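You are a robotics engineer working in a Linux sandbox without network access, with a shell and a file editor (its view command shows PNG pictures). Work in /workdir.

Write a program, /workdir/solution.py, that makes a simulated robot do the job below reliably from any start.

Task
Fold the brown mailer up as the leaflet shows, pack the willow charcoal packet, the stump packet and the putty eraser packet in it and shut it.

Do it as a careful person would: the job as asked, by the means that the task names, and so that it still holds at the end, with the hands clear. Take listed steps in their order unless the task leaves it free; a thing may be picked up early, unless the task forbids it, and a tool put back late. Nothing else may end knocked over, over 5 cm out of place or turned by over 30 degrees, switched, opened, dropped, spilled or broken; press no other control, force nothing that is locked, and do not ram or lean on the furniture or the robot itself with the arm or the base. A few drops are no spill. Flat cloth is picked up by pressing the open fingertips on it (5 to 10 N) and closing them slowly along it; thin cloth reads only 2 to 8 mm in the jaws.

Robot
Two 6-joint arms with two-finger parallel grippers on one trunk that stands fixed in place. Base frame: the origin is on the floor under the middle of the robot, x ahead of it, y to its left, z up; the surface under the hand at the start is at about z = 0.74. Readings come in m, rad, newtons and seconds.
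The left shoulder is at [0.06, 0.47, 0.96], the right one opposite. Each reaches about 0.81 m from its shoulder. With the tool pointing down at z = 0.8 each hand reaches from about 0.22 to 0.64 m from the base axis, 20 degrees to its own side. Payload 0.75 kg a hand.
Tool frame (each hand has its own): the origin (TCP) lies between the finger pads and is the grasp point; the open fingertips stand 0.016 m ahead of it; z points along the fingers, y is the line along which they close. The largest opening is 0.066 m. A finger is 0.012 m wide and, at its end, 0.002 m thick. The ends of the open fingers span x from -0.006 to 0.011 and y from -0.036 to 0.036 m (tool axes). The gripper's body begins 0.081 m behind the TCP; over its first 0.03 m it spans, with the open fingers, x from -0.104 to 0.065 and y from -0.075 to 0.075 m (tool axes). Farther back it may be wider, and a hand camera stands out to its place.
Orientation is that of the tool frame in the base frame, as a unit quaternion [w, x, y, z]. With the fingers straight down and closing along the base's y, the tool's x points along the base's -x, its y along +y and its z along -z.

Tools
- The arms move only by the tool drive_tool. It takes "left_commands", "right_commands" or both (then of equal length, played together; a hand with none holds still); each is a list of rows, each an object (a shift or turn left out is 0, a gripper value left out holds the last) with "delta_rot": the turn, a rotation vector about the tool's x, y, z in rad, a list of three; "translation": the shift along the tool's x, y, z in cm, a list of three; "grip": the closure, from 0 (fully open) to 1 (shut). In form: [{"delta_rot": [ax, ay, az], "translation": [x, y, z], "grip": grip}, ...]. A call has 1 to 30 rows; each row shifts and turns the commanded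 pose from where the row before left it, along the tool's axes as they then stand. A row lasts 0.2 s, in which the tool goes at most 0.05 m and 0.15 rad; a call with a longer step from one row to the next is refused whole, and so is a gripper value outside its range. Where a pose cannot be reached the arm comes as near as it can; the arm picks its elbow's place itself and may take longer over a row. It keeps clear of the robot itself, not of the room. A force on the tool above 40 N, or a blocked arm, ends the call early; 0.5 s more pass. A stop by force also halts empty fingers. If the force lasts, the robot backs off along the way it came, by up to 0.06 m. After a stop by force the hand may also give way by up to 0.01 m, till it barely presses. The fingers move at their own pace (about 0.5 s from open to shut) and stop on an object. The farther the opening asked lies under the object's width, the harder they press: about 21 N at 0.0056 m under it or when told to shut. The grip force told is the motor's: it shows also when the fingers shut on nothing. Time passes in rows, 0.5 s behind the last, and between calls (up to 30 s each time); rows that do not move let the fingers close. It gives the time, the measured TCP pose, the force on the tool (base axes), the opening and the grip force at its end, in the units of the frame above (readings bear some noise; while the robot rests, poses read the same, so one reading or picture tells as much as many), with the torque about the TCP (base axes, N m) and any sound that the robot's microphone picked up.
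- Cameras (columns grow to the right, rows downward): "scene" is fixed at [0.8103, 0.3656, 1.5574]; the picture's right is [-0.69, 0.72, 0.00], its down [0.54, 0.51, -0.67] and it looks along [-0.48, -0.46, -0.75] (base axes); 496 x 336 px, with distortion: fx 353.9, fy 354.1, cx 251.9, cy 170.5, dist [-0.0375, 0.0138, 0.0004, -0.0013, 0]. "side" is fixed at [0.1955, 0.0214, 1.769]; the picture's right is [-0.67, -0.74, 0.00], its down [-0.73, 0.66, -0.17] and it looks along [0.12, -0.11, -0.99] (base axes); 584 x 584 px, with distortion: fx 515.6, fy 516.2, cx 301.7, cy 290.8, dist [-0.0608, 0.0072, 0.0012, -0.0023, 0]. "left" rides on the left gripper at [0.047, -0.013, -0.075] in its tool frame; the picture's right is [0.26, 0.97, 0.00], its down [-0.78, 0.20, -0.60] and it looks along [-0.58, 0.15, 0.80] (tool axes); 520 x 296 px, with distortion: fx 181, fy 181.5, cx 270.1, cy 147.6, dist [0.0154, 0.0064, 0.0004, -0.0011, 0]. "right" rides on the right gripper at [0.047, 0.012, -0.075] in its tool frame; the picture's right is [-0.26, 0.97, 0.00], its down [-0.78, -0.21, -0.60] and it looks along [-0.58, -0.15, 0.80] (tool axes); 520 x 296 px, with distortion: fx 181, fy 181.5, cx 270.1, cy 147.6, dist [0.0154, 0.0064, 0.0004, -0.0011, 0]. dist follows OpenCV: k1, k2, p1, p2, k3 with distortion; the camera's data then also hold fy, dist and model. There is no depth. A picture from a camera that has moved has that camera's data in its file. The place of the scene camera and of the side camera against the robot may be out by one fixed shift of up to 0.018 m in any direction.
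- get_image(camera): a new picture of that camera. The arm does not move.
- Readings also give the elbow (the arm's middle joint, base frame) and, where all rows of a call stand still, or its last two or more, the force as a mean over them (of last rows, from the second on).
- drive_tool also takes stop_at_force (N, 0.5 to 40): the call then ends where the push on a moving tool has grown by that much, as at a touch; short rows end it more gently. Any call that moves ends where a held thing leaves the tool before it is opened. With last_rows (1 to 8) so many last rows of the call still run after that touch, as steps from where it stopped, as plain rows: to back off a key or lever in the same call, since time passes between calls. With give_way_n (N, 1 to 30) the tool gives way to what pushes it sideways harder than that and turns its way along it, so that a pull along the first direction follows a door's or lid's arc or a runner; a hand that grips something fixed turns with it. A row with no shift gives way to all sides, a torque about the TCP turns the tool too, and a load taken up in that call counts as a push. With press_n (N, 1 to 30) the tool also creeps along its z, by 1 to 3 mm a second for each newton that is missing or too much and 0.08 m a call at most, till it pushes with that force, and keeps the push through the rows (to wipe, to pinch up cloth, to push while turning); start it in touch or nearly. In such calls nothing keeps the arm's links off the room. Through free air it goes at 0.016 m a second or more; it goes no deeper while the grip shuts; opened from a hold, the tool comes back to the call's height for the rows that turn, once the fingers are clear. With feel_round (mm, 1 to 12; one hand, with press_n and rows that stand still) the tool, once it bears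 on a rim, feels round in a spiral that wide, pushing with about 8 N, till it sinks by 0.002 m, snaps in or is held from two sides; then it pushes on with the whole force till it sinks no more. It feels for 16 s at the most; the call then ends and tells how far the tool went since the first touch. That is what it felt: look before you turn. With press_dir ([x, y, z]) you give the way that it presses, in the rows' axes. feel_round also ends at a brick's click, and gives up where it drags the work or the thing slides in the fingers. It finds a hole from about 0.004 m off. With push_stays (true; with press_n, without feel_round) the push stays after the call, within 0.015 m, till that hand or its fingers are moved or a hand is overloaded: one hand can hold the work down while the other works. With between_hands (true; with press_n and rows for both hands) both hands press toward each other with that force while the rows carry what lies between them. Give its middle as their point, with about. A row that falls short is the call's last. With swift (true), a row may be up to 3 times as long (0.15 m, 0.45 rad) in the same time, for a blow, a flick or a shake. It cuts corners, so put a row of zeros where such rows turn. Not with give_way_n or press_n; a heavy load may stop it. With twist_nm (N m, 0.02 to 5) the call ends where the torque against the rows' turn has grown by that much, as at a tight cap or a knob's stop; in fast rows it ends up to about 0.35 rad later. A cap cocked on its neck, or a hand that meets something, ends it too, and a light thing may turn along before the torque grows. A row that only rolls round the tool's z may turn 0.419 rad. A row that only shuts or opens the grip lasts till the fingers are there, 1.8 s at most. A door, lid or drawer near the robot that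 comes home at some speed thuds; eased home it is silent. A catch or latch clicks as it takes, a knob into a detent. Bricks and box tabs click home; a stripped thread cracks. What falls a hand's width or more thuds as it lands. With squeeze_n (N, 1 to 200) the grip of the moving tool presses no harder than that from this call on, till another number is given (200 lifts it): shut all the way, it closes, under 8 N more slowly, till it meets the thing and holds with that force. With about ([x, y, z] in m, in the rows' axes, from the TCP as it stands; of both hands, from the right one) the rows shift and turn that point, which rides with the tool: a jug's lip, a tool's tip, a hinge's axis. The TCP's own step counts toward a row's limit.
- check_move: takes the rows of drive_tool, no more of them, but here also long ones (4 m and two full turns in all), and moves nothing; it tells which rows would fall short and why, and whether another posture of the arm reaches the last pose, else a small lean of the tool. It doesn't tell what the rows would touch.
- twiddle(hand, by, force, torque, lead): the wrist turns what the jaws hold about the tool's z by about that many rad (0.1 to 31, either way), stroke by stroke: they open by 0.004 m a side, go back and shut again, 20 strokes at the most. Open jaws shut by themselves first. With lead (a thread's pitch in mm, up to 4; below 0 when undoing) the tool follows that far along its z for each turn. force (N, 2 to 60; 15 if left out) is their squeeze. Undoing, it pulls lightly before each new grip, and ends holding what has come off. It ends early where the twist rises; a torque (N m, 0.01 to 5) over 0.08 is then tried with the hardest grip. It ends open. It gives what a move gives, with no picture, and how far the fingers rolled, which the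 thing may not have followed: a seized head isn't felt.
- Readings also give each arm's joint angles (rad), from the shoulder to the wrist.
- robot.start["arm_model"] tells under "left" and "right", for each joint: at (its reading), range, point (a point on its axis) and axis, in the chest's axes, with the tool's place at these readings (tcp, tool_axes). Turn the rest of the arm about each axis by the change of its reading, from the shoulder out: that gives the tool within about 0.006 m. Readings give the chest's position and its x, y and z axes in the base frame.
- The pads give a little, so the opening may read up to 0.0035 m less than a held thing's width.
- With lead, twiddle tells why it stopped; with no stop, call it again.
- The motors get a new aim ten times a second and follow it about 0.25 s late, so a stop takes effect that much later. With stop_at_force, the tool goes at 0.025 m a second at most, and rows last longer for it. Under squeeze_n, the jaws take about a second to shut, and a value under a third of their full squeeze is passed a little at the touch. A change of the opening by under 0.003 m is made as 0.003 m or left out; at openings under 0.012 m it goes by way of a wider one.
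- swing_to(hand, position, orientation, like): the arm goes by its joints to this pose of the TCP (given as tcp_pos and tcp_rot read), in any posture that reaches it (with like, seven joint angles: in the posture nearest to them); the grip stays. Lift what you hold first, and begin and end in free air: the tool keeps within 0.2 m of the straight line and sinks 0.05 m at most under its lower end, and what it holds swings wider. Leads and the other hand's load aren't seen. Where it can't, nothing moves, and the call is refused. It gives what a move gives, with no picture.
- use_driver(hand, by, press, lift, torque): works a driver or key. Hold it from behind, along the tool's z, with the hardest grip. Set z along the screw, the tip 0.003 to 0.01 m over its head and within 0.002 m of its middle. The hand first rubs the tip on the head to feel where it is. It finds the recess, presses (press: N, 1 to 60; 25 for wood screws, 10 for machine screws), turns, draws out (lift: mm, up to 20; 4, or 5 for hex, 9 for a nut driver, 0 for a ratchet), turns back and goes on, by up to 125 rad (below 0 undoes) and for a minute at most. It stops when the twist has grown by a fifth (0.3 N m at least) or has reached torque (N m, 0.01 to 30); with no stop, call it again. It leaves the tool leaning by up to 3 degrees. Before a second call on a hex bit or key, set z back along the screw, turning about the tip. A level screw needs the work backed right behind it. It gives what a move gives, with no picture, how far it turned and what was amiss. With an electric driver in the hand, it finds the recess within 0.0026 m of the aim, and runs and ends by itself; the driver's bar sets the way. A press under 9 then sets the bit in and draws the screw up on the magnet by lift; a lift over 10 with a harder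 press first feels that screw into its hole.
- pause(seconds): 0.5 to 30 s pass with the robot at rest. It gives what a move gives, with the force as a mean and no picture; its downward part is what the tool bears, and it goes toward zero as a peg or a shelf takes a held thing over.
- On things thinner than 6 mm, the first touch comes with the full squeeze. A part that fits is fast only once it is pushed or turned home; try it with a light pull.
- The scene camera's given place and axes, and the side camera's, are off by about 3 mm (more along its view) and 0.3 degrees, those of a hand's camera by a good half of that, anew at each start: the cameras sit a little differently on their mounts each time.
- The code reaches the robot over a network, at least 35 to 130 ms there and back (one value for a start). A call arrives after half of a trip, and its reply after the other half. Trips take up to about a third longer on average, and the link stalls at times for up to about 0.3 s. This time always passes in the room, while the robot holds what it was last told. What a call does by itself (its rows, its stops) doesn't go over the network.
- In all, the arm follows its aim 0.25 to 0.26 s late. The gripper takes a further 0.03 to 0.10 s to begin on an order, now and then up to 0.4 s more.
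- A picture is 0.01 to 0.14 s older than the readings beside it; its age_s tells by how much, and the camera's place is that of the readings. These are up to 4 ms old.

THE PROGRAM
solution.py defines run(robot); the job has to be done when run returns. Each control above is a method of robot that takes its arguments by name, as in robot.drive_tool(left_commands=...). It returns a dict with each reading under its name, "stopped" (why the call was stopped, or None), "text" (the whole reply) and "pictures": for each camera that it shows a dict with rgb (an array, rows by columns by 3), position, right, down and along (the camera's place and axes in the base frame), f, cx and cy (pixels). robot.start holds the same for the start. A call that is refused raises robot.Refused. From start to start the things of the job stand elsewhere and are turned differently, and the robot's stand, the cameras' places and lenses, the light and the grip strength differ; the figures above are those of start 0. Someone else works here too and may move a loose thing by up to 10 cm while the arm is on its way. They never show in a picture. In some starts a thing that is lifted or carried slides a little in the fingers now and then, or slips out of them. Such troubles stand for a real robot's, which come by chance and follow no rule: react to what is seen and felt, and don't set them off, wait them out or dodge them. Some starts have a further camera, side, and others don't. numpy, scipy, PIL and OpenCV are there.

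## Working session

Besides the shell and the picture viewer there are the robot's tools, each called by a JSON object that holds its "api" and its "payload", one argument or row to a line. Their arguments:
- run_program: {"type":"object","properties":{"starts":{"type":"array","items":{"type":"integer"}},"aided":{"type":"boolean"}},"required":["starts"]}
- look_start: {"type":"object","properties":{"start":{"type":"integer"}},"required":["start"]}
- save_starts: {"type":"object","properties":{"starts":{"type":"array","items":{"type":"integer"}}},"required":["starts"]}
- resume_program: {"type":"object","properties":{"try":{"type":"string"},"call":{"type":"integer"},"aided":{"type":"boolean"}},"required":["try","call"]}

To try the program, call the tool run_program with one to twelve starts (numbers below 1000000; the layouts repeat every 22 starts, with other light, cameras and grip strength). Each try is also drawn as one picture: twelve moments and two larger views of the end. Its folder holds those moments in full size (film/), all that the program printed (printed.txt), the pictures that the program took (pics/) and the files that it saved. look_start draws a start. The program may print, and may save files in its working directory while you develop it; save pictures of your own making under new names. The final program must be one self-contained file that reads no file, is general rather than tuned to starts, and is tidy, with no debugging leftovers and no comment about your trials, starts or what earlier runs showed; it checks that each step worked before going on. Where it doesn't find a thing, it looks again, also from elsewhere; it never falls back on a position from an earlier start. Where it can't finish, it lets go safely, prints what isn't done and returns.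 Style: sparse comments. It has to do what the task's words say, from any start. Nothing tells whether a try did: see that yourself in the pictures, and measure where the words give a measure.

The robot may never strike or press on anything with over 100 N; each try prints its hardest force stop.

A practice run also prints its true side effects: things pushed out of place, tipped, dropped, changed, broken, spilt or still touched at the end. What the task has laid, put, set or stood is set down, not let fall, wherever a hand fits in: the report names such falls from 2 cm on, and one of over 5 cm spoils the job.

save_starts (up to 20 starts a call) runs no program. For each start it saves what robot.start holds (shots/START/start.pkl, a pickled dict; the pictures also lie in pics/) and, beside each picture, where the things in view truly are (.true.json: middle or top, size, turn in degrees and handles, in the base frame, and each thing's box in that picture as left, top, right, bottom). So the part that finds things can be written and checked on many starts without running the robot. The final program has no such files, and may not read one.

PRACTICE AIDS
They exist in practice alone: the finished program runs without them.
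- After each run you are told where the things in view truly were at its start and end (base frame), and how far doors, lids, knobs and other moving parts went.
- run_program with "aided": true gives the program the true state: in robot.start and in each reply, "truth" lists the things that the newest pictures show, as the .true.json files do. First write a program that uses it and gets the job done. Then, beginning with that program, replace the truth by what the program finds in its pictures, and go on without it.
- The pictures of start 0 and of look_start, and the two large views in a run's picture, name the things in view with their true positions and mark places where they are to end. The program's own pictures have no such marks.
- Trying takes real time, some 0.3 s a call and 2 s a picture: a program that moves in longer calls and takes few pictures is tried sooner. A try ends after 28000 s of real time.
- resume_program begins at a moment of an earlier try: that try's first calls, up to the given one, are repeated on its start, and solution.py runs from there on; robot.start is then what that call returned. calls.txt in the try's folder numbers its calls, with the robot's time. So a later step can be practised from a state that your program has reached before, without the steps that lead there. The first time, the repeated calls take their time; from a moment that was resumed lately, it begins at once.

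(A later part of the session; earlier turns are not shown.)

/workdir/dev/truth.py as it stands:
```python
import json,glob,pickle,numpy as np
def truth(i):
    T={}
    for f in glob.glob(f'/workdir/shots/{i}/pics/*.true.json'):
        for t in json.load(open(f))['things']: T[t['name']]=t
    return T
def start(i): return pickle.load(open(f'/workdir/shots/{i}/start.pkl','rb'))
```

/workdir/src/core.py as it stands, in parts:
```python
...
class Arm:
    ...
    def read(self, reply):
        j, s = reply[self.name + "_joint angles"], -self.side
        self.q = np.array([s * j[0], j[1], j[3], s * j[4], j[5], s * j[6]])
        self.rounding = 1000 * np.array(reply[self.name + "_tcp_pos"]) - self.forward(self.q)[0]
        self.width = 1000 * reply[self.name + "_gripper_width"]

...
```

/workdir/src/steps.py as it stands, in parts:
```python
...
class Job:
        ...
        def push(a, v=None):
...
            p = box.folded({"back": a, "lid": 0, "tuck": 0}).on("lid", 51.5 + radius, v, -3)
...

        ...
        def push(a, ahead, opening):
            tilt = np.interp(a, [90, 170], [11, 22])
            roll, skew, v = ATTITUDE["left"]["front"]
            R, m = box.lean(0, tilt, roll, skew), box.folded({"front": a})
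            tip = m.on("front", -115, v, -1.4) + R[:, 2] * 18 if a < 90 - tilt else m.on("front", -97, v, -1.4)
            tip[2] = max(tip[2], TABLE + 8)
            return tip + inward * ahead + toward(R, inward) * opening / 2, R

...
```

```bash
cd /workdir; cat src/steps.py; cat solution.py
```

```text
from core import *
from model import *


def toward(R, way):
    """The unit vector along the jaws' line that points most nearly along way."""
    return R[:, 1] * np.sign(R[:, 1] @ way)


# How each hand is held for a step: azimuth, tilt, roll and skew, as for the left side of the blank.
ATTITUDE = {
    "left": {"front ear": (-100, 45, 90), "back ear": (-60, 45, -20), "side": (-90, 42, -90), "roll": (-90, 15, -5), "hold": (40, 180), "front": (-90, -28, 40)},
    "right": {"front ear": (-88, 55, -20), "back ear": (-68, 54, 0), "side": (-90, 42, -90), "roll": (-90, 32, 12), "hold": (42, 0), "pin": (90, 35, 0)},
}


class Job:
    def __init__(self, rig):
        self.rig, self.left, self.right = rig, rig.left, rig.right
        self.box = None

    def expect(self, angles):
        self.box = self.box.folded(angles)

    def park(self, arm):
        self.rig.swing(arm, (np.array([260.0, 600.0 * arm.side, 960.0]), lean(30 * arm.side, 10)))

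    def rise(self, arm, height=120, back=0, opening=None):
        p, R = arm.aim()
        p = p - R[:, 2] * back
        self.rig.move(arm, (p, R), (np.r_[p[:2], max(p[2], TABLE + height)], R), opening=opening)

    def drag(self, goal, depth=12):
        arm, box = self.left, self.box
        R = box.lean(0, 0)
        self.rig.swing(arm, (box.at(0, 0, 90), R), opening=OPEN)
        self.rig.move(arm, (box.at(0, 0, 12), R))
        self.rig.settle(arm)
        self.rig.move(arm, (box.at(0, 0, CARD - depth), R), step=3)
        way = []
        for t in np.linspace(0, 1, 9)[1:]:
            shift = min(1, 1.4 * t)
            m = Mailer(box.x + shift * (goal.x - box.x), box.y + shift * (goal.y - box.y), box.yaw + t * (goal.yaw - box.yaw))
            way.append((m.at(0, 0, CARD - depth), m.lean(0, 0)))
        self.rig.move(arm, *way, step=8)
        self.box = Mailer(goal.x, goal.y, goal.yaw, box.angles)
        self.rig.move(arm, (self.box.at(0, 0, 12), None), step=5)
        self.rise(arm)

    def pinch_ear(self, wall, depth=6, tilt=3.6):
        """Starts the fold of a left ear that lies flat: one fingertip at its edge, the other on top by its crease."""
        arm, rig, box = self.left, self.rig, self.box
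        u, inward = 76 if wall == "back" else -76, -box.axes()[:, 1]
        R = box.lean(-90, tilt, -90)
        p = box.at(u, 137.5) + toward(R, inward) * OPEN / 2
        rig.swing(arm, (p + UP * 70, R), opening=OPEN)
        arm.pressing = True
        rig.move(arm, (p + UP * 25, R), (p + UP * 8, R), step=9)
        arm.anchor()
        rig.move(arm, (p - UP * 0.2, R), step=3)
        self.tips("down")
        rig.jaws(arm, 50, rows=1)
        self.tips("50")
        rig.move(arm, (p - UP * depth, R), step=3)
        rig.jaws(arm, 0, squeeze=7, rows=1)
        self.tips("squeezed")
        width, tip = arm.width, arm.now()[0] + toward(R, inward) * arm.width / 2
        tip[2] = TABLE + CARD - depth

        def turned(a, lift=0):
            R = box.lean(-90, -a, -90)
            return tip + (48 - width) * (UP * sin(a) + inward * (1 - cos(a))) + UP * lift - toward(R, inward) * width / 2, R

        rig.move(arm, *[turned(a) for a in (-2, 0, 2, *range(5, 46, 5))])
        self.tips("45")
        arm.pressing = False
        rig.jaws(arm, 60, rows=1)
        rig.move(arm, turned(38, 16), turned(15, 45), turned(0, 90), step=15)
        self.expect({f"left {wall} ear": 17})

    def pin(self):
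        """The open right fingertips hold the blank down by its right flap."""
        arm, box = self.right, self.box
        R, p = box.lean(*ATTITUDE["right"]["pin"]), box.at(0, -188, CARD)
        self.rig.swing(arm, (p + UP * 70 - R[:, 2] * 60, R), opening=OPEN)
        self.rig.move(arm, (p + UP * 25, R), (p + UP * 8, R), step=15)
        self.rig.settle(arm)
        self.rig.move(arm, (p + UP * 2, R), step=3)
        self.rig.play(arm, [arm.q_aim] * 8, press_n=24, press_dir=(-UP @ R).tolist(), push_stays=True)

    def unpin(self):
        arm = self.right
        p, R = arm.aim()
        self.rig.move(arm, (p + UP * 25, R), step=5)
        self.note("unpinned")
        self.rig.move(arm, (p + UP * 70 - R[:, 2] * 60, R))
        arm.sync()

    def raise_wall(self, wall):
        """Takes the wall's left ear by its faces and turns the wall up with it."""
        arm, rig, box = self.left, self.rig, self.box
        ear, (u, skew, top) = f"left {wall} ear", (80, 30, 80) if wall == "back" else (-78, 0, 45)

        def grasp(a):
            R, t = box.folded({wall: a, ear: 45}).frames()[ear]
            return R @ [u, 85 + 24, 0] + t, R @ lean(-90 - skew, 90, -90)

        p, R = grasp(0)
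        aside = box.axes() @ [0, 35, 0]
        rig.swing(arm, (p + aside + UP * 90, R), opening=36)
        rig.move(arm, (p + aside + UP * 2, R))
        rig.settle(arm)
        rig.move(arm, (p + UP, R), step=8)
        rig.jaws(arm, 0, rows=1)
        self.note("ear held")
        rig.move(arm, *[grasp(a) for a in np.linspace(0, top, 13)[1:]], step=15)
        self.note("wall up")
        rig.move(arm, *[grasp(a) for a in np.linspace(top, spring_back(top) + 3, 7)[1:]], step=15)
        rig.jaws(arm, 36, rows=1)
        self.rise(arm, back=70)
        self.expect({wall: spring_back(top)})

    def fold_wall(self, wall, cycles=1, dwell=0):
        """Takes the wall's left ear by its faces and lays the wall right over, so that it springs back to upright."""
        arm, rig, box = self.left, self.rig, self.box
        ear, (g, skew, roll) = f"left {wall} ear", (1, 39, 90) if wall == "back" else (-1, 42, -90)

        def grasp(a, skew=skew):
            R, t = box.folded({wall: a, ear: np.interp(a, [0, 30, 60, 100, 155], [50, 40, 30, 0, -30])}).frames()[ear]
            return R @ [87 * g, 108, 0] + t - UP * np.interp(a, [30, 90], [0, 1.5]), R @ lean(-90 - g * skew, 90, roll)

        start = box.angles[wall]
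        p, R = grasp(start)
        aside = box.axes() @ [0, 38, 0]
        rig.swing(arm, (p + aside + UP * 70, grasp(start, skew - 15)[1]), opening=36)
        rig.move(arm, (p + aside + UP * 2, R))
        rig.settle(arm)
        rig.move(arm, (p + UP, R), step=8)
        rig.jaws(arm, 0, rows=1)
        rig.move(arm, *[grasp(a) for a in np.linspace(start, 90, 14)[1:]], step=15)
        for _ in range(cycles):
            rig.move(arm, *[grasp(a) for a in np.linspace(90, 152, 11)[1:]], step=15)
            for _ in range(dwell):
                rig.call("pause", seconds=30)
            self.note("over")
            rig.move(arm, *[grasp(a) for a in np.linspace(152, 90, 11)[1:]], step=15)
        rig.jaws(arm, 30, rows=1)
        self.note("let go")
        p, R = arm.aim()
        rig.move(arm, (p - R[:, 2] * 40, R), (p - R[:, 2] * 60 + aside * 2, R))
        self.expect({wall: 85})

    def flatten_back(self):
        """Lays the back wall right over, so that it springs back to upright."""
        arm, rig, box = self.left, self.rig, self.box

        def push(a, v=None):
            v = np.interp(a, [80, 115], [58, -25]) if v is None else v
            radius = np.interp(a, [70, 110], [180, 150]) if a < 110 else -51.5 / cos(a)
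            p = box.folded({"back": a, "lid": 0, "tuck": 0}).on("lid", 51.5 + radius, v, -3)
            return p, box.lean(*[np.interp(a, [50, 110], k) for k in ((-80, -130), (65, 40), (125, 170))])

        start = box.angles["back"] - 9
        rig.swing(arm, push(start + 20, 150), opening=0)
        rig.move(arm, push(start, 120), push(start), *[push(a) for a in np.linspace(start, 110, 14)], step=15)
        self.note("110")
        rig.move(arm, *[push(a) for a in range(115, 171, 5)], step=8)
        self.note("flat")
        rig.move(arm, *[push(a) for a in range(160, 69, -10)], push(70, 170), step=15)
        self.expect({"back": 85})

    def flatten_front(self):
        arm, rig, box = self.left, self.rig, self.box
        inward = box.axes()[:, 0]

        def push(a, ahead, opening):
            tilt = np.interp(a, [90, 170], [11, 22])
            roll, skew, v = ATTITUDE["left"]["front"]
            R, m = box.lean(0, tilt, roll, skew), box.folded({"front": a})
            tip = m.on("front", -115, v, -1.4) + R[:, 2] * 18 if a < 90 - tilt else m.on("front", -97, v, -1.4)
            tip[2] = max(tip[2], TABLE + 8)
            return tip + inward * ahead + toward(R, inward) * opening / 2, R

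        start = box.angles["front"]
        p, R = push(start, -9, OPEN)
        rig.swing(arm, (p + UP * 130 + box.axes() @ [0, 150, 0], R), (p + UP * 90, R), opening=OPEN)
        rig.move(arm, (p + UP * 14, R))
        arm.anchor()
        rig.move(arm, (p, R), step=5)
        self.tips("down")
        rig.move(arm, *[push(a, 3, OPEN) for a in np.linspace(start, 80, 13)], step=6)
        self.tips("80")
        rig.move(arm, push(80, 3, 20), step=8, opening=20)
        rig.move(arm, *[push(a, 3, 20) for a in range(85, 121, 5)], step=6)
        self.note("120")
        rig.move(arm, *[push(a, np.interp(a, [120, 150], [3, 0]), 20) for a in range(125, 181, 5)], step=6)
        self.note("flat")
        rig.move(arm, *[push(a, 0, 20) for a in range(170, 89, -8)], push(85, -10, 20), step=8)
        self.rise(arm)
        self.expect({"front": 85})

    def sweep_ear(self, arm, wall):
        rig, box, s = self.rig, self.box, arm.side
        panel, g = f"{arm.name} {wall} ear", 1 if wall == "back" else -1
        R = box.lean(*ATTITUDE[arm.name][wall + " ear"], side=s)

        def push(a, radius=37):
            return box.folded({panel: a}).on(panel, g * np.interp(a, [50, 95], [80, 66]), s * (85 + radius), -4), R

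        p = push(-25)[0]
        away = box.axes() @ [0, s * 70, 45]
        rig.swing(arm, (p + away + box.axes() @ [0, s * 30, 40], R), opening=0)
        rig.move(arm, (p + away, R), (p + away / 4, R))
        arm.anchor()
        rig.move(arm, (p, R), *[push(a) for a in range(-15, 151, 11)], step=8)
        self.note("ear")
        rig.move(arm, *[push(a) for a in range(140, 49, -15)], step=10)
        p = push(50)[0]
        rig.move(arm, (p + away, R), (p + away + box.axes() @ [0, s * 30, 40], R))
        self.expect({panel: 73})

    def lift(self, holder, height):
        p, R = holder.aim()
        self.rig.move(holder, (p + UP * height, R), step=6)

    def raise_side(self, arm):
        rig, box, s = self.rig, self.box, arm.side
        inward, R = box.axes() @ [0, -s, 0], box.lean(*ATTITUDE[arm.name]["side"], side=s)

        def hook(a, ahead=2.0):
            m = box.folded({arm.name + " outer": a})
            slope = a + box.angles[arm.name + " top"] + box.angles[arm.name + " inner"]
            tip = m.on(arm.name + " inner", -25, s * 220, -1.4) + R[:, 2] * 22
            if slope > 48:
                tip = m.on(arm.name + " inner", -25, s * 198, -1.4)
            p = tip + inward * ahead + toward(R, inward) * 22
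            return p + UP * max(0, TABLE + 7 - tip[2]), R

        holder = self.right if s > 0 else self.left
        self.lift(holder, 28)
        p = hook(0, -34)[0]
        rig.swing(arm, (p + UP * 110, R), opening=44)
        rig.move(arm, (p + UP * 14, R))
        arm.anchor()
        rig.move(arm, (p, R), step=5)
        self.tips("before", cams=("side", arm.name))
        rig.move(arm, hook(0), hook(10), step=6)
        self.lift(holder, -28)
        self.tips("hooked", cams=("side", arm.name))
        rig.move(arm, *[hook(a) for a in np.linspace(12, 96, 22)], step=10)
        self.note("side up")
        rig.move(arm, *[hook(a) for a in range(88, 39, -8)], step=15)
        self.rise(arm, back=50)
        self.expect({arm.name + " outer": 42})

    def roll_side(self, arm):
        """One finger pushes the inner wall over and down, the other comes down outside, and the jaws close."""
        rig, box, s = self.rig, self.box, arm.side
        inward = box.axes() @ [0, -s, 0]
        roll, skew, u = ATTITUDE[arm.name]["roll"]

        def inner(p, tilt, opening=48):
            R = box.lean(-90, tilt, roll, skew, side=s)
            return p - toward(R, inward) * opening / 2, R

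        def behind(a):
            return box.folded({arm.name + " outer": a}).on(arm.name + " inner", u, s * 200, -8)

        start = box.angles[arm.name + " outer"]
        p, R = inner(behind(start) - inward * 30, 14)
        rig.swing(arm, (p + UP * 70, R), opening=48)
        rig.move(arm, (p, R))
        arm.anchor()
        rig.move(arm, *[inner(behind(a), 14) for a in np.linspace(start, 84, 8)], step=10)
        over = [inner(box.at(u, s * (85 + 31 * cos(a)), 65 + 37 * sin(a)), np.interp(a, [100, 180], [14, 8])) for a in range(100, 181, 10)]
        rig.move(arm, *over, step=6)
        self.note("over")
        rig.move(arm, inner(box.at(u, s * 54, 48), 4), step=6)
        rig.move(arm, inner(box.at(u, s * 55, 44), 4, 37), step=3, opening=37)
        rig.move(arm, inner(box.at(u, s * 56, 24), 0, 37), step=6)
        self.note("down")
        rig.move(arm, inner(box.at(u, s * 80, 24), 0, 10), step=2.5, opening=0, squeeze_n=20)
        rig.jaws(arm, 0, squeeze=20, rows=3)
        self.expect({arm.name + " outer": 90, arm.name + " top": 90, arm.name + " inner": 90,
                     arm.name + " front ear": 90, arm.name + " back ear": 90, "front": 88, "back": 88})
        self.note("shut")
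        for z in ():
            rig.move(arm, inner(box.at(u, s * 80, z), 0, 10), step=2)
            self.note(str(z), cams=(arm.name,))
        rig.jaws(arm, 30)
        self.rise(arm, back=70)

    def hold(self, arm):
        """Takes the front wall by its faces."""
        rig, box = self.rig, self.box
        tilt, roll = ATTITUDE[arm.name]["hold"]
        R = box.lean(-90, tilt, roll, side=arm.side)
        p = box.at(-52.5, 42 * arm.side, 46)
        rig.swing(arm, (p - R[:, 2] * 60 + UP * 50, R), opening=36)
        rig.move(arm, (p - R[:, 2] * 40, R), (p, R), step=15)
        rig.settle(arm)
        rig.jaws(arm, 0, rows=4)
        self.expect({"front": 90})

    def let_go(self, arm):
        self.rig.jaws(arm, 36)
        p, R = arm.aim()
        self.rig.move(arm, (p - R[:, 2] * 40, R), (p - R[:, 2] * 60 + UP * 50, R))

    def carry(self, arm, x=None, y=None, yaw=None, front=None):
        """Slides the box over the table, or turns its front wall, with the arm that holds that wall."""
        box, (p, R) = self.box, arm.aim()
        R0, t0 = box.frames()["front"]
        old = np.array([box.x, box.y, box.yaw, box.angles["front"]])
        new, way = np.array([a if b is None else b for a, b in zip(old, (x, y, yaw, front))]), []
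        for *place, angle in np.linspace(old, new, 5)[1:]:
            self.box = Mailer(*place, {**box.angles, "front": angle})
            R1, t1 = self.box.frames()["front"]
            way.append((R1 @ R0.T @ (p - t0) + t1, R1 @ R0.T @ R))
        self.rig.move(arm, *way, step=10)
import sys; sys.path.insert(0,'/workdir/dev')
from harness import *
def run(robot):
    J=begin(robot,resume='032_start6/c'); L,R=J.left,J.right
    J.fold_wall('back',1,4); J.look(); J.save('d')
    J.fold_wall('front'); J.look(); J.save('e')
    J.park(L); J.hold(R); J.lift(R,-2); J.look()
    J.carry(R,395,160,-2); J.carry(R,front=80); J.look()
    J.sweep_ear(L,'front'); J.look()
    J.sweep_ear(L,'back'); J.look(); J.save('g')
    J.carry(R,380,160,8); J.look()
    J.raise_side(L); J.look(); J.save('h')
```

```bash
cd /workdir; cat dev/harness.py dev/dry.py dev/opt.py
```

```text
"dev rig: logging, checkpoints, truth-based look, offline dry run with clearances"
import sys,os,pickle,inspect; sys.path[:0]=['/workdir/src','/workdir/dev']
from core import *
from model import *
import steps
np.set_printoptions(precision=1,suppress=True,linewidth=220)
CAL={6:{'left':([0.04,0.42,-0.7,0.18,-3.28,-2.7],[-15.09,1.08,-0.98]),'right':([1.44,0.3,-0.1,-4.99,1.08,-0.71],[2.44,4.93,0.41])},
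 3:{'left':([0.05,-0.01,0.19,1.28,3.12,0.12],[9.11,-3.2,-0.99]),'right':([0.42,0.11,0.13,-0.85,1.24,3.24],[6.71,-0.31,1.72])}}
_log=[None]
def P(*a):
    if _log[0] is None: _log[0]=open('log.txt','w')
    print(*a,file=_log[0],flush=True)
def short(n):
    n=n.replace('brown mailer ','').replace('lid wing','wing').replace('tuck flap','tuck').replace('wall top','top').replace(' wall','')
    return n
PIVOT={'front':(-51.5,0),'back':(51.5,0),'lid':(114.5,0),'tuck':(214.3,0)}
for n,s in (('left',1),('right',-1)):
    PIVOT.update({n+' front ear':(-83.7,s*85),n+' back ear':(83.7,s*85),n+' wing':(162.85,s*77.1),n+' outer':(0,s*88.3),n+' top':(0,s*151.25),n+' inner':(0,s*158.1)})
class Spy:
    "counts and logs the calls"
    def __init__(s,robot,n=0,check=True): s.r=robot; s.n=n; s.start=robot.start; s.Refused=robot.Refused; s.check=check; s.t=0; s.truth={}; s.last=None
    def __getattr__(s,name):
        if name.startswith('__'): raise AttributeError(name)
        def f(**k):
            if name=='drive_tool' and s.check:
                c=s.r.check_move(**{a:b for a,b in k.items() if a.endswith('commands')}); s.n+=1
                if c['text']!='every row is in reach': P('  CHECK',s.n,c['text'][:300])
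            o=getattr(s.r,name)(**k); s.n+=1
            if name!='get_image':
                s.t=o.get('t',s.t); s.last=o
                t=[l for l in o['text'].split('\n') if l and not l.startswith(('left','right','chest','t:','stops so'))]
                if t or o['stopped']: P('  call',s.n,str(t or o['stopped'])[:250])
            else: s.truth={short(t['name']):t for t in o.get('truth',[])}
            return o
        return f
def truth_box(S,old):
    m=S.get('brown mailer'); ang={k:t['now'] for k,t in S.items() if k in PANELS and 'now' in t}
    A=dict(old.angles) if old else dict.fromkeys(PANELS,0.0); A.update(ang); M=Mailer(0,0,0,A); F=M.frames()
    a=[];x=[]
    if m: a.append([0,0]); x.append(m['centre'][:2])
    for k in ang:
        p=PANELS[k][0]; ok=True
        while p!='base': ok&=p in ang; p=PANELS[p][0]
        if ok: a.append((F[k][0]@[*PIVOT[k],0]+F[k][1])[:2]); x.append(S[k]['pivot'][:2])
    if len(a)<3: return Mailer(old.x,old.y,old.yaw,A)
    a=np.array(a)@[1,1j]; x=1000*np.array(x)@[1,1j]; yaw=np.angle(((x-x.mean())*(a-a.mean()).conj()).sum()); c=x.mean()-np.exp(1j*yaw)*a.mean()
    return Mailer(c.real,c.imag,np.degrees(yaw),A)
def show(b): return '(%.1f %.1f %.1f) '%(b.x,b.y,b.yaw)+' '.join('%s=%.0f'%(k.replace('left ','L').replace('right ','R').replace(' ',''),a) for k,a in b.angles.items() if abs(a)>0.7)
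class Dev(steps.Job):
    notes=True
    def true(s,cams):
        S={}
        for c in cams: s.rig.robot.get_image(camera=c); S.update(s.rig.robot.truth)
        return S
    def tell(s,tag,S,b):
        m=S.get('brown mailer',{}); o=s.rig.robot.last or {}
        P(tag,'#%d t%.0f'%(s.rig.robot.n,s.rig.robot.t),show(b),'z',m.get('centre',[0,0,0])[2],'tilt',m.get('tilt'))
    def look(s,tag='look',cams=('side','left')):
        if DRY: return
        S=s.true(cams); s.box=truth_box(S,s.box); s.tell(tag,S,s.box); s.S=S
    def note(s,tag,cams=('side','left')):
        if DRY or not s.notes: return
        S=s.true(cams); b=truth_box(S,s.box); s.tell('  '+tag,S,b)
        P('     ',*[f'{a.name} at {b.local(a.now()[0])} err {(a.now()[0]-a.aim()[0])@b.axes()} w {a.width:.1f};' for a in (s.left,s.right)])
    def tips(s,tag,arm=None,cams=('left',)):
        if DRY or not s.notes: return
        a=arm or s.left; S=s.true(cams); b=truth_box(S,s.box); p,R=a.now(); T=[b.local(p+k*R[:,1]*a.width/2) for k in (1,-1)]
        P('   ',tag,'#%d'%s.rig.robot.n,show(b),'tips',*T,'w %.1f'%a.width,'err',(p-a.aim()[0])@b.axes(),'F',s.rig.robot.last[a.name+'_contact_force'],s.rig.robot.last[a.name+'_grip_force'])
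    def save(s,name):
        if DRY: return
        r=s.rig.robot; s.rig.robot=None; pickle.dump((s.__dict__,r.n),open(name+'.pkl','wb')); s.rig.robot=r; P('SAVED',name,'call',r.n)
DRY=False
def begin(robot,start=None,resume=None,cls=Dev,check=True):
    if resume:
        d,n=pickle.load(open('/workdir/runs/'+resume+'.pkl','rb')); J=cls.__new__(cls); J.__dict__.update(d); J.rig.robot=Spy(robot,n,check); J.left.pressing=J.right.pressing=False
        if DRY: robot.adopt(J)
        return J
    J=cls(Rig(Spy(robot,0,check)))
    if start in CAL:
        for a in (J.left,J.right): a.offsets=np.radians(CAL[start][a.name][0]); a.shift=np.array(CAL[start][a.name][1])
    if DRY: robot.adopt(J); J.box=truth_box({short(t['name']):t for t in robot.start['truth']},None)
    return J
"kinematic dry run with clearances: python3 dev/dry.py START [script] [-v]"
import sys,os,pickle,runpy,inspect; sys.path[:0]=['/workdir/src','/workdir/dev']
import harness; harness.DRY=True
from harness import *
from truth import truth
from scipy.spatial import cKDTree as KD
def boxpts(x,y,z,st=7):
    g=[np.linspace(a,b,max(2,int(abs(b-a)/st)+1)) for a,b in (x,y,z)]; G=np.stack(np.meshgrid(*g,indexing='ij'),-1)
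    m=np.zeros(G.shape[:3],bool); m[[0,-1]]=m[:,[0,-1]]=m[:,:,[0,-1]]=True; return G[m]
def body(side):
    B={'rail':boxpts((-35,25),(-75,75),(-97,-130)),'motor':boxpts((-32,32),(-36,36),(-130,-230),10),'lump':boxpts((-110,-55),(-25,25),(-100,-165)),'cam':boxpts((30,65),(-13*side-18,-13*side+18),(-88,-118))}
    return np.vstack(list(B.values()))-[4,0,0],sum([[k]*len(v) for k,v in B.items()],[])
BODY={'left':body(1),'right':body(-1)}
def fingers(w):
    o=[]
    for b in np.r_[0:97:4]:
        x0,x1=-3-0.275*b,11+0.26*b; y0,y1=w/2+0.07*b,w/2+np.interp(b,[0,50,75,97],[2,22,26,30])
        o+=[(x-4,s*y,-b) for x in np.linspace(x0,x1,5) for y in (y0,y1) for s in (1,-1)]
    return np.array(o)
def panel_pts(name):
    import cv2
    O=np.array(PANELS[name][3],np.float32); lo,hi=O.min(0),O.max(0)
    G=[(u,v) for u in np.arange(lo[0],hi[0],4) for v in np.arange(lo[1],hi[1],4) if cv2.pointPolygonTest(O,(float(u),float(v)),False)>=0]
    for a,b in zip(O,np.roll(O,-1,0)): G+=list(np.linspace(a,b,int(np.linalg.norm(b-a)/3)+2))
    return np.c_[np.array(G),np.zeros(len(G))]
PP={n:panel_pts(n) for n in PANELS}
def links(a,q):
    up=rz(q[0])@ry(q[1]); e=a.shoulder+up@ry(ELBOW_SKEW)[:,2]*UPPER_ARM; w=e+(up@ry(q[2]-np.pi/2))[:,0]*FOREARM
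    return np.vstack([np.linspace(a.shoulder,e,15),np.linspace(e,w,20)])
class Fake:
    class Refused(Exception): pass
    def __init__(s,i):
        s.start=pickle.load(open(f'/workdir/shots/{i}/start.pkl','rb')); T=truth(i); s.start['truth']=list(T.values()); s.t=0; s.rep={}; s.key=None; s.order=[]; s.fast=False
        K=[T[k] for k in T if 'packet' in k]; c=1000*np.mean([p['centre'] for p in K],0); s.board=(c,rz(np.radians(K[0]['yaw'])))
    def adopt(s,J): s.J=J; s.A={a.name:a for a in (J.left,J.right)}; s.q={h:a.q.copy() for h,a in s.A.items()}; s.w={h:a.opening for h,a in s.A.items()}; s.queue={h:[] for h in s.A}; s.spy()
    def spy(s):
        row=Arm.row
        if hasattr(row,'orig'): row=row.orig
        def f(a,q,opening): s.queue[a.name].append((q,opening)); return row(a,q,opening)
        f.orig=row; Arm.row=f
    def out(s):
        o={'text':'','stopped':None,'t':s.t,'truth':s.start['truth'],'pictures':s.start['pictures']}
        for h,a in s.A.items():
            q=s.q[h]; g=-a.side; o[h+'_joint angles']=[g*q[0],q[1],0,q[2],g*q[3],q[4],g*q[5]]; o[h+'_tcp_pos']=a.forward(q)[0]/1000; o[h+'_gripper_width']=max(s.w[h],3)/1000
        return o
    def check_move(s,**k): return {'text':'every row is in reach'}
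    def pause(s,seconds): return s.out()
    def get_image(s,camera): return s.out()
    def cloud(s,h):
        p,R=s.A[h].pose(s.q[h]); return BODY[h][0]@R.T+p,fingers(s.w[h])@R.T+p,links(s.A[h],s.q[h])
    def put(s,k,v,info=''):
        r=s.rep.setdefault(s.key,{})
        if k not in r or v<r[k][0]: r[k]=(v,info)
    def drive_tool(s,**k):
        st=[(f.function,f.lineno) for f in inspect.stack(0) if f.filename.endswith('steps.py')]
        top=[f.lineno for f in inspect.stack(0) if f.function=='run'][:1]
        s.key=(top[0] if top else 0,'/'.join(f for f,_ in st[::-1]),st[-1][1] if '-v' in sys.argv and st else 0)
        F=s.J.box.frames() if s.J.box else {}; names=[n for n in F for _ in PP[n]]; tree=KD(np.vstack([PP[n]@F[n][0].T+F[n][1] for n in F])) if F else None
        for h in s.A:
            for r in k.get(h+'_commands',[]):
                assert np.linalg.norm(r['translation'])<=5 and np.linalg.norm(r['delta_rot'])<=0.15,('long row',s.key,r)
            o='left' if h=='right' else 'right'; ob,of,ol=s.cloud(o); t1,t2=KD(np.vstack([ob,of])),KD(ol)
            for q,w in s.queue[h]:
                s.q[h]=q.copy(); s.w[h]=w; s.t+=0.2; b,f,l=s.cloud(h); bf=np.vstack([b,f]); N=BODY[h][1]; at=s.J.box.local(s.A[h].pose(q)[0]).round() if F else ''
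                s.put('hand',min(t1.query(bf[::2])[0].min(),t2.query(bf[::3])[0].min()-40,t1.query(l)[0].min()-40,t2.query(l)[0].min()-80),at)
                s.put('table',b[:,2].min()-TABLE,N[b[:,2].argmin()])
                d=lambda X:np.hypot(np.maximum(X[:,0]-177,0),np.maximum(X[:,2]-833,0)).min()
                s.put('platform',min(d(bf),d(l[15:])-35),at)
                c,M=s.board; X=(bf-c)@M; s.put('board',np.linalg.norm(np.maximum(abs(X)-[70,130,8],0)*[1,1,1],axis=1).min(),at)
                s.put('leaflet',(648+0.68*np.maximum(0,bf[:,2]-TABLE-28)-bf[:,0]).min(),at)
                s.put('q4',np.degrees(q[4])); s.put('-q4',125-np.degrees(q[4])); s.put('roll',175-np.degrees(max(abs(q[3]),abs(q[5]))))
                s.put('near',np.linalg.norm(l[-1]-s.A[h].shoulder)-180); s.put('far',(599-np.linalg.norm(l[-1]-s.A[h].shoulder))*2)
                if tree:
                    dd,ii=tree.query(b,distance_upper_bound=15)
                    for j in np.argsort(dd)[:40]:
                        if dd[j]<15: s.put(f'{N[j]}>{names[ii[j]]}',dd[j]*1.6,at)
                    dd,ii=tree.query(f,distance_upper_bound=3)
                    for j in np.nonzero(dd<3)[0]: s.put('f>'+names[ii[j]],0)
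            s.queue[h]=[]
        s.t+=0.7
        return s.out()
    def report(s,lim=20):
        for k,r in s.rep.items():
            t=[f'{n} {v:.0f} {i}' for n,(v,i) in r.items() if v<lim and not n.startswith('f>')]; f=[n[2:] for n in r if n.startswith('f>')]
            if t or f: print(k[0],k[1],k[2] or '','|','; '.join(t),'| touches',','.join(f))
        print('time %.0f'%s.t)
if __name__=='__main__':
    os.makedirs('/tmp/dry',exist_ok=True); os.chdir('/tmp/dry'); F=Fake(int(sys.argv[1])); a=[x for x in sys.argv[2:] if x[0]!='-']
    try: runpy.run_path(a[0] if a else '/workdir/solution.py')['run'](F)
    finally: F.report()
"margins of pose lists"
import sys; sys.path[:0]=['/workdir/src','/workdir/dev']
from search import *
from functools import lru_cache
J0=Dev(R0()); ARM={'left':J0.left,'right':J0.right}; BB={h:BODY[h][0][::3] for h in ARM}; FF={w:fingers(w) for w in range(0,67)}
def raw(a,p,R):
    w=p-R@FINGERTIP-R[:,2]*HAND-a.shoulder; d=np.linalg.norm(w)
    if not 100<d<605: return None,d
    q0=np.arctan2(w[1],w[0]); q1=np.arctan2(np.hypot(w[0],w[1]),w[2])-ELBOW_SKEW-np.arccos((UPPER_ARM**2+d*d-FOREARM**2)/(2*UPPER_ARM*d))
    q2=np.pi+ELBOW_SKEW-np.arccos((UPPER_ARM**2+FOREARM**2-d*d)/(2*UPPER_ARM*FOREARM)); M=(rz(q0)@ry(q1+q2-np.pi/2)).T@R@FLANGE.T
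    return np.array([q0,q1,q2,np.arctan2(M[1,0],-M[2,0]),np.arccos(M[0,0]),np.arctan2(M[0,1],M[0,2])]),d
NAMES='q4 -q4 roll q1 far near table plat box fing'.split()
def tree(b,skip=()):
    F=b.frames(); return KD(np.vstack([PP[n]@F[n][0].T+F[n][1] for n in F if n not in skip]))
def marg(h,poses,T=None,TF=None,w=0):
    a=ARM[h]; o=[]; Q=[]
    for p,R in poses:
        q,d=raw(a,p,R)
        if q is None: return np.full(10,-99.)
        Q.append(q); q=np.degrees(q); X=BB[h]@R.T+p; W=p-R[:,2]*216
        o.append((q[4]-8,124-q[4],174-abs(q[[3,5]]).max(),3*(69.3-q[1]),599-d,(d-170)/2,X[:,2].min()-TABLE,min(np.hypot(np.maximum(X[:,0]-177,0),np.maximum(X[:,2]-833,0)).min()-10,np.hypot(max(W[0]-177,0),max(W[2]-833,0))-55),
            min(40,T.query(X,distance_upper_bound=40)[0].min()) if T else 40,min(40,3*TF.query(FF[w]@R.T+p,distance_upper_bound=14)[0].min()) if TF else 40))
    o=np.min(o,0)
    if len(Q)>1 and abs(np.diff(Q,axis=0)).max()>2.6: o[2]=-50
    return o
def best(h,plan,cands,T=None,TF=None,w=0,top=1):
    out=[(marg(h,plan(c)).min(),c) for c in cands]; out.sort(key=lambda t:-t[0]); res=[]
    for m,c in out:
        if len(res)>=top and m<=res[top-1][0]: break
        k=marg(h,plan(c),T,TF,w); res.append((k.min(),c,NAMES[k.argmin()])); res.sort(key=lambda t:-t[0])
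    return '; '.join('%.0f %s %s'%(m,n,c) for m,c,n in res[:top]).replace(', ',',')
```

```bash
cd /workdir; python3 - <<'E'
s=open('src/steps.py').read()
s=s.replace('"front ear": (-100, 45, 90), "back ear": (-60, 45, -20)','"front ear": (-90, 45, 90), "back ear": (-75, 55, 90)')
s=s.replace('"front ear": (-88, 55, -20), "back ear": (-68, 54, 0)','"front ear": (-100, 35, 60), "back ear": (-75, 55, 90)')
import re
def cut(s,name):
    i=s.index('    def '+name+'('); j=s.index('    def ',i+10); return s[:i]+s[j:]
for n in ('pin','unpin','flatten_back','flatten_front'): s=cut(s,n)
s=s.replace(', "front": (-90, -28, 40)','').replace(', "pin": (90, 35, 0)','')
open('src/steps.py','w').write(s)
E
python3 dev/dry.py 6
```

```text
Traceback (most recent call last):
  File "/workdir/dev/dry.py", line 3, in <module>
    import harness; harness.DRY=True
    ^^^^^^^^^^^^^^
  File "/workdir/dev/harness.py", line 5, in <module>
    import steps
  File "/workdir/src/steps.py", line 141
    start = box.angles["back"] - 9
                                  ^
IndentationError: unindent does not match any outer indentation level
```

```bash
cd /workdir; python3 - <<'E'
s=open('src/steps.py').read()
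i=s.index('    def push(a, v=None)'); j=s.index('    def sweep_ear')
print(s[i-200:i]); 
s=s[:i]+s[j:]
open('src/steps.py','w').write(s)
E
grep -n "^    def " src/steps.py; python3 dev/dry.py 6
```

```text
        rig.jaws(arm, 30, rows=1)
        self.note("let go")
        p, R = arm.aim()
        rig.move(arm, (p - R[:, 2] * 40, R), (p - R[:, 2] * 60 + aside * 2, R))
        self.expect({wall: 85})


18:    def __init__(self, rig):
22:    def expect(self, angles):
25:    def park(self, arm):
28:    def rise(self, arm, height=120, back=0, opening=None):
33:    def drag(self, goal, depth=12):
50:    def pinch_ear(self, wall, depth=6, tilt=3.6):
81:    def raise_wall(self, wall):
105:    def fold_wall(self, wall, cycles=1, dwell=0):
135:    def sweep_ear(self, arm, wall):
155:    def lift(self, holder, height):
159:    def raise_side(self, arm):
189:    def roll_side(self, arm):
226:    def hold(self, arm):
238:    def let_go(self, arm):
243:    def carry(self, arm, x=None, y=None, yaw=None, front=None):
5 fold_wall  | table 5 lump | touches left back ear
6 fold_wall  | table 13 lump; near -2 ; cam>left wing 8 [-26. 106.  27.] | touches left front ear
7 hold  |  | touches front
7 lift  |  | touches front
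8 carry  | q4 15  | touches front
9 sweep_ear  |  | touches left front ear
10 sweep_ear  | table 12 rail; rail>left inner 17 [31. 55. 18.] | touches left back ear
11 carry  | q4 16  | touches front
12 raise_side/lift  |  | touches front
time 122
```

{"api": "resume_program", "payload": {
  "try": "032_start6",
  "call": 102,
  "aided": true
}}

```text
start 6: the program ran to its end; ended at 363 s after 138 calls; force stops 0; side effects: mailer front is still touched; picture: runs/046_start6/film.png
truly, at the start (base frame, m): brown mailer middle [0.311, 0.045, 0.741], turned -90.0 degrees; willow charcoal packet middle [0.506, -0.397, 0.766], turned -151.0 degrees; brown mailer inside top [0.315, 0.045, 0.743], turned -90.0 degrees; stump packet middle [0.464, -0.323, 0.766], turned -151.0 degrees; putty eraser packet middle [0.422, -0.249, 0.766], turned -151.0 degrees; brown mailer front wall middle [0.229, 0.045, 0.741], turned to 0.0 degrees (shut 90.0, open 0.0); brown mailer right front ear middle [0.23, -0.063, 0.741], turned to -0.0 degrees (shut 90.0, open 0.0); brown mailer right outer wall middle [0.311, -0.075, 0.741], turned to -0.0 degrees (shut 90.0, open 0.0); brown mailer right wall top middle [0.311, -0.11, 0.741], turned to -0.0 degrees (shut 90.0, open 0.0); brown mailer back wall middle [0.395, 0.044, 0.741], turned to -0.0 degrees (shut 90.0, open 0.0); brown mailer right back ear middle [0.393, -0.063, 0.741], turned to 0.0 degrees (shut 90.0, open 0.0); brown mailer right inner wall middle [0.311, -0.144, 0.741], turned to -0.0 degrees (shut 90.0, open 0.0); brown mailer left front ear middle [0.23, 0.152, 0.741], turned to -0.0 degrees (shut 90.0, open 0.0); brown mailer left outer wall middle [0.311, 0.165, 0.741], turned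 to -0.0 degrees (shut 90.0, open 0.0); brown mailer left back ear middle [0.393, 0.152, 0.741], turned to 0.0 degrees (shut 90.0, open 0.0); brown mailer lid middle [0.476, 0.044, 0.741], turned to -0.0 degrees (shut 90.0, open 0.0)
truly, at the end (base frame, m): brown mailer middle [0.379, 0.161, 0.741], turned -81.0 degrees; willow charcoal packet middle [0.506, -0.397, 0.766], turned -151.0 degrees; brown mailer inside top [0.383, 0.162, 0.743], turned -81.0 degrees; stump packet middle [0.464, -0.323, 0.766], turned -151.0 degrees; putty eraser packet middle [0.422, -0.249, 0.766], turned -151.0 degrees; brown mailer front wall middle [0.323, 0.153, 0.772], turned to 79.9 degrees (shut 90.0, open 0.0); brown mailer right front ear middle [0.338, 0.046, 0.771], turned to -3.4 degrees (shut 90.0, open 0.0); brown mailer left inner wall middle [0.355, 0.319, 0.812], turned to 1.4 degrees (shut 90.0, open 0.0); brown mailer left wall top middle [0.359, 0.296, 0.788], turned to 1.4 degrees (shut 90.0, open 0.0); brown mailer right outer wall middle [0.397, 0.042, 0.742], turned to 0.5 degrees (shut 90.0, open 0.0); brown mailer right wall top middle [0.403, 0.008, 0.742], turned to 0.2 degrees (shut 90.0, open 0.0); brown mailer back wall middle [0.439, 0.17, 0.772], turned to 74.5 degrees (shut 90.0, open 0.0); brown mailer right back ear middle [0.458, 0.065, 0.769], turned to -10.8 degrees (shut 90.0, open 0.0); brown mailer left outer wall middle [0.363, 0.271, 0.763], turned to 43.7 degrees (shut 90.0, open 0.0); brown mailer left lid wing middle [0.445, 0.272, 0.85], turned to 0.7 degrees (shut 90.0, open 0.0); brown mailer left front ear middle [0.332, 0.244, 0.775], turned to 79.1 degrees (shut 90.0, open 0.0)
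truly, parts that move: brown mailer front wall turns from 90 (shut) to 0 (open) degrees: 0 at the start, 0 to 144.3 on the way, 79.9 at the end; brown mailer right front ear turns from 90 (shut) to 0 (open) degrees: -0 at the start, -14.1 to 1.1 on the way, -3.4 at the end; brown mailer right outer wall turns from 90 (shut) to 0 (open) degrees: -0 at the start, -0 to 0.6 on the way, 0.5 at the end; brown mailer right wall top turns from 90 (shut) to 0 (open) degrees: -0 at the start, -0 to 0.2 on the way, 0.2 at the end; brown mailer back wall turns from 90 (shut) to 0 (open) degrees: -0 at the start, -0 to 146.2 on the way, 74.5 at the end; brown mailer right back ear turns from 90 (shut) to 0 (open) degrees: 0 at the start, -23.5 to 0.8 on the way, -10.8 at the end; brown mailer right inner wall turns from 90 (shut) to 0 (open) degrees: -0 at the start, -0 to 0.1 on the way, 0.1 at the end; brown mailer left front ear turns from 90 (shut) to 0 (open) degrees: -0 at the start, -20.4 to 153.2 on the way, 79.1 at the end
```

```bash
cd /workdir; cat $(ls -d runs/*_start* | tail -1)/log.txt
```

```text
  over #122 t251 (373.2 193.5 -9.1) front=17 back=146 Lfrontear=21 Lbackear=-28 Lwing=1 Louter=3 Rfrontear=1 Rbackear=-24 z 0.747 tilt 3
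      left at [ 24.2 110.1  33.6] err [2.6 1.1 7.3] w 2.0; right at [  15.8 -800.9  218.9] err [ 1.3  0.6 -1.1] w 65.9;
  let go #128 t257 (387.4 184.5 -1.7) front=17 back=87 Lfrontear=21 Lwing=1 Ltop=1 Rfrontear=1 Rbackear=-11 z 0.741 tilt 0
      left at [ 48.5 115.4  39.5] err [4.  0.9 4.1] w 29.6; right at [-102.6 -787.6  218.9] err [ 1.4  0.4 -1.1] w 65.9;
look #132 t259 (387.5 184.5 -1.6) front=17 back=87 Lfrontear=21 Lwing=1 Ltop=1 Rfrontear=1 z 0.741 tilt 0
SAVED d call 132
  over #152 t280 (397.7 176.0 3.7) front=144 back=83 Lfrontear=-20 Lwing=1 Ltop=1 Rfrontear=-13 z 0.742 tilt 0
      left at [-29.  112.6  28.9] err [-4.  -3.7  2.7] w 2.7; right at [-186.2 -765.2  218.9] err [ 1.4  0.3 -1.1] w 65.9;
  let go #158 t286 (383.6 170.0 -3.1) front=77 back=82 Lfrontear=3 Lwing=1 Ltop=1 Linner=1 Rfrontear=-4 z 0.742 tilt 0
      left at [-49.5 117.1  37.7] err [-1.4 -4.2  2.3] w 29.6; right at [ -80.6 -775.1  218.9] err [ 1.4  0.4 -1.1] w 65.9;
look #162 t288 (383.6 170.0 -3.1) front=77 back=82 Lfrontear=3 Lwing=1 Ltop=1 Linner=1 Rfrontear=-4 z 0.742 tilt 0
SAVED e call 162
look #176 t303 (383.8 171.0 -3.3) front=90 back=80 Lfrontear=3 Lwing=1 Ltop=1 Linner=1 Rfrontear=-4 Rbackear=-11 z 0.742 tilt 0
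look #182 t306 (393.6 161.1 -1.7) front=80 back=80 Lfrontear=3 Lwing=1 Ltop=1 Linner=1 Rfrontear=-4 Rbackear=-11 z 0.742 tilt 0
  ear #190 t318 (394.5 159.1 -2.1) front=80 back=80 Lfrontear=153 Lwing=1 Ltop=1 Linner=1 Rfrontear=-4 Rbackear=-11 z 0.742 tilt 0
      left at [-31.6  57.   18.9] err [ 2.2  0.3 -0.6] w 0.0; right at [-60.1 -40.7  47. ] err [-0.6  1.5  3.8] w 2.3;
look #196 t323 (394.3 159.6 -1.8) front=79 back=80 Lfrontear=79 Lwing=1 Ltop=1 Linner=1 Rfrontear=-4 Rbackear=-11 z 0.742 tilt 1
  ear #204 t331 (398.4 156.3 -3.3) front=79 back=78 Lfrontear=79 Lbackear=140 Lwing=1 Ltop=1 Linner=1 Rfrontear=-4 Rbackear=-11 z 0.743 tilt 1
      left at [25.4 61.4 16.5] err [-1.3  2.6 -3.1] w 0.0; right at [-60.9 -40.9  48.6] err [1.8 0.1 5.3] w 2.3;
look #210 t336 (398.0 157.0 -3.0) front=78 back=78 Lfrontear=79 Lbackear=73 Lwing=1 Ltop=1 Linner=1 Rfrontear=-4 Rbackear=-11 z 0.743 tilt 1
SAVED g call 210
look #214 t338 (378.4 163.2 8.5) front=78 back=78 Lfrontear=79 Lbackear=71 Lwing=1 Ltop=1 Linner=1 Rfrontear=-4 Rbackear=-11 z 0.743 tilt 1
    before #224 (377.1 158.7 9.3) front=68 back=78 Lfrontear=79 Lbackear=71 Lwing=1 Louter=1 Ltop=1 Linner=1 Rfrontear=-3 Rbackear=-11 tips [-20.7 244.4   6.3] [-20.7 211.8  35.4] w 43.7 err [-0.8  0.6 -0.9] F [-3.6, 0.6, 4.7] 0.0
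    hooked #230 (378.8 160.0 8.8) front=80 back=78 Lfrontear=79 Lbackear=71 Lwing=1 Louter=7 Ltop=4 Linner=3 Rfrontear=-3 Rbackear=-11 tips [-22.7 205.1   8.6] [-22.7 172.2  37.9] w 44.1 err [ 1.2  0.5 -0.1] F [2.1, 0.9, -8.7] 0.7
  side up #234 t358 (379.0 160.6 8.6) front=80 back=78 Lfrontear=90 Lbackear=90 Louter=90 Ltop=10 Linner=8 Rfrontear=-3 Rbackear=-11 z 0.741 tilt 0
      left at [-25.5  60.9 121. ] err [-0.3 -0.3 -4.2] w 44.1; right at [-59.5 -41.1  46.1] err [2.6 0.4 2.9] w 2.3;
look #240 t363 (379.4 160.9 8.7) front=80 back=74 Lfrontear=79 Lbackear=71 Louter=44 Ltop=1 Linner=1 Rfrontear=-3 Rbackear=-11 z 0.741 tilt 0
SAVED h call 240
```

```bash
cd /workdir
cat dev/search.py | head -40; grep -v CHECK runs/043_start6/log.txt | cut -c1-260; grep -v CHECK runs/044_start6/log.txt | cut -c1-200 | head -20
```

```text
"search hand attitudes for an op: kinematic margins over stations, then clearances"
import sys,pickle,itertools; sys.path[:0]=['/workdir/src','/workdir/dev']
from feas import *
import dry,steps
from dry import BODY,PP,KD,fingers
def margins(op,x,y,yaw,ang):
    J=Dev(R0()); J.box=Mailer(x,y,yaw).folded(ang); J.unpin=lambda:None; b=J.box
    try: op(J)
    except Trouble as e: return None
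    Q=np.array([q for a,q in J.rig.Q]); d=np.degrees
    return (d(Q[:,4].min())-8,174-d(abs(Q[:,[3,5]]).max()),3*d(1.21-Q[:,1].max()),124-d(Q[:,4].max())),J.rig.Q,b
def clear(Q,b,skip):
    F=b.frames(); N=[n for n in F if n not in skip for _ in PP[n]]; T=KD(np.vstack([PP[n]@F[n][0].T+F[n][1] for n in F if n not in skip])); best=(99,'')
    for a,q in Q[::2]:
        p,R=a.pose(q); X=BODY[a.name][0][::2]@R.T+p; d,i=T.query(X,distance_upper_bound=40); j=d.argmin()
        if d[j]<best[0]: best=(d[j],BODY[a.name][1][::2][j]+'>'+N[i[j]])
        if X[:,2].min()-TABLE<best[0]: best=(X[:,2].min()-TABLE,'table')
        pl=np.hypot(np.maximum(X[:,0]-177,0),np.maximum(X[:,2]-833,0)).min()
        if pl<best[0]: best=(pl,'platform')
    return best
def search(arm,key,op,cands,stations,ang,skip=(),top=6):
    out=[]
    for c in cands:
        steps.ATTITUDE[arm][key]=c; M=[]
        for s in stations:
            m=margins(op,*s,ang)
            if m is None: break
            M.append(m)
        else:
            k=np.min([m[0] for m in M],0); cl=clear(M[0][1],M[0][2],skip) if k.min()>4 else (0,''); out.append((min(k.min(),cl[0]),c,k,cl))
    out.sort(key=lambda t:-t[0]); print(arm,key,len(out))
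    for o in out[:top]: print('   %.0f'%o[0],o[1],o[2].round(),'%.0f'%o[3][0],o[3][1])
    if out: steps.ATTITUDE[arm][key]=out[0][1]
pr=lambda *a:list(itertools.product(*a))

def cloud(a,q,w=10):
    p,R=a.pose(q); return np.vstack([BODY[a.name][0][::2]@R.T+p,fingers(w)[::3]@R.T+p])
def apart(QA,QB):
    "least distance between two hands' pose lists"
    T=KD(np.vstack([cloud(a,q) for a,q in QA])); return min(T.query(cloud(a,q,40),distance_upper_bound=60)[0].min() for a,q in QB)
look #274 t253 (379.0 162.1 9.0) front=89 back=66 lid=5 Lfrontear=83 Lbackear=67 Lwing=-27 Louter=37 Ltop=1 Linner=1 Rfrontear=-9 Rbackear=-11 z 0.742 tilt 0
  over #282 t264 (385.0 158.6 8.4) front=90 back=66 lid=5 Lfrontear=90 Lbackear=90 Lwing=-27 Louter=90 Ltop=57 Linner=53 Rfrontear=-9 Rbackear=-11 z 0.741 tilt 0
      left at [-15.5  81.8  57.6] err [-4.3 -0.2 -4.1] w 48.0; right at [-52.1 -41.4  46. ] err [ 5.4 -4.5 -0.7] w 2.3;
  down #290 t268 (382.7 160.4 8.5) front=89 back=66 lid=5 Lfrontear=89 Lbackear=89 Lwing=-27 Louter=88 Ltop=69 Linner=89 Rfrontear=-9 Rbackear=-11 z 0.741 tilt 0
      left at [-15.6  78.5  12.2] err [-6.5  1.8 -4.8] w 37.1; right at [-52.7 -41.6  45.8] err [ 3.  -2.7 -0.9] w 2.3;
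  shut #296 t272 (380.9 161.9 8.8) front=90 back=66 lid=5 Lfrontear=90 Lbackear=90 Lwing=-27 Louter=90 Ltop=66 Linner=114 Rfrontear=-9 Rbackear=-11 z 0.742 tilt 0
      left at [-14.4  86.8  12.1] err [-7.3  1.3 -4.9] w 8.6; right at [-52.4 -41.7  46.2] err [ 1.9 -1.4 -0.5] w 2.3;
look #302 t275 (376.6 164.8 10.2) front=90 back=66 lid=5 Lfrontear=86 Lbackear=68 Lwing=-27 Louter=50 Ltop=38 Linner=61 Rfrontear=-9 Rbackear=-11 z 0.742 tilt 0
SAVED i call 302
look #274 t253 (379.5 162.3 8.9) front=89 back=66 lid=5 Lfrontear=83 Lbackear=67 Lwing=-27 Louter=38 Ltop=1 Linner=1 Rfrontear=-9 Rbackear=-11 z 0.742 tilt 0
  over #284 t264 (384.8 159.1 8.1) front=90 back=66 lid=5 Lfrontear=90 Lbackear=90 Lwing=-27 Louter=90 Ltop=57 Linner=47 Rfrontear=-9 Rbackear=-11 z 0.741 tilt 0
      left at [-11.7  81.1  59.8] err [-0.7 -0.5 -1.8] w 48.0; right at [-52.2 -41.2  46.1] err [ 5.1 -3.5 -0.6] w 2.3;
  down #292 t268 (383.2 160.4 8.3) front=90 back=66 lid=5 Lfrontear=89 Lbackear=89 Lwing=-27 Louter=88 Ltop=70 Linner=83 Rfrontear=-9 Rbackear=-11 z 0.741 tilt 0
      left at [-13.7  76.8  21.1] err [-4.4 -0.1 -2.9] w 37.1; right at [-52.3 -41.5  45.8] err [ 3.7 -2.4 -0.9] w 2.3;
  shut #298 t272 (382.2 161.4 8.5) front=90 back=66 lid=5 Lfrontear=90 Lbackear=90 Lwing=-27 Louter=90 Ltop=66 Linner=114 Rfrontear=-9 Rbackear=-11 z 0.742 tilt 0
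      left at [-13.2  86.6  20.2] err [-5.   0.3 -3.8] w 8.2; right at [-52.6 -41.8  45.9] err [ 2.8 -1.8 -0.8] w 2.3;
  21 #301 t273 (382.2 161.1 8.2) front=90 back=66 lid=5 Lfrontear=90 Lbackear=90 Lwing=-27 Louter=90 Ltop=62 Linner=117 Rfrontear=-9 Rbackear=-11 z 0.742 tilt 0
      left at [-13.   86.8  20.5] err [-4.4  0.3 -0.5] w 8.2; right at [-52.1 -41.7  45.9] err [ 2.9 -1.7 -0.8] w 2.3;
  18 #304 t274 (382.2 161.0 8.2) front=90 back=65 lid=5 Lfrontear=90 Lbackear=90 Lwing=-27 Louter=90 Ltop=61 Linner=119 Rfrontear=-9 Rbackear=-11 z 0.741 tilt 0
      left at [-12.9  86.8  20.5] err [-4.3  0.1  2.5] w 8.2; right at [-52.  -41.6  45.8] err [ 3.  -1.8 -0.9] w 2.3;
  15 #307 t275 (382.7 160.6 8.2) front=90 back=65 lid=5 Lfrontear=90 Lbackear=90 Lwing=-27 Louter=90 Ltop=61 Linner=119 Rfrontear=-9 Rbackear=-11 z 0.741 tilt 0
      left at [-12.9  86.7  19.5] err [-3.8 -0.4  4.5] w 8.6; right at [-52.3 -41.4  45.7] err [ 3.3 -1.9 -1. ] w 2.3;
look #313 t279 (379.0 163.6 9.8) front=90 back=65 lid=5 Lfrontear=86 Lbackear=68 Lwing=-27 Louter=51 Ltop=38 Linner=69 Rfrontear=-9 Rbackear=-11 z 0.742 tilt 0
SAVED i call 313
```

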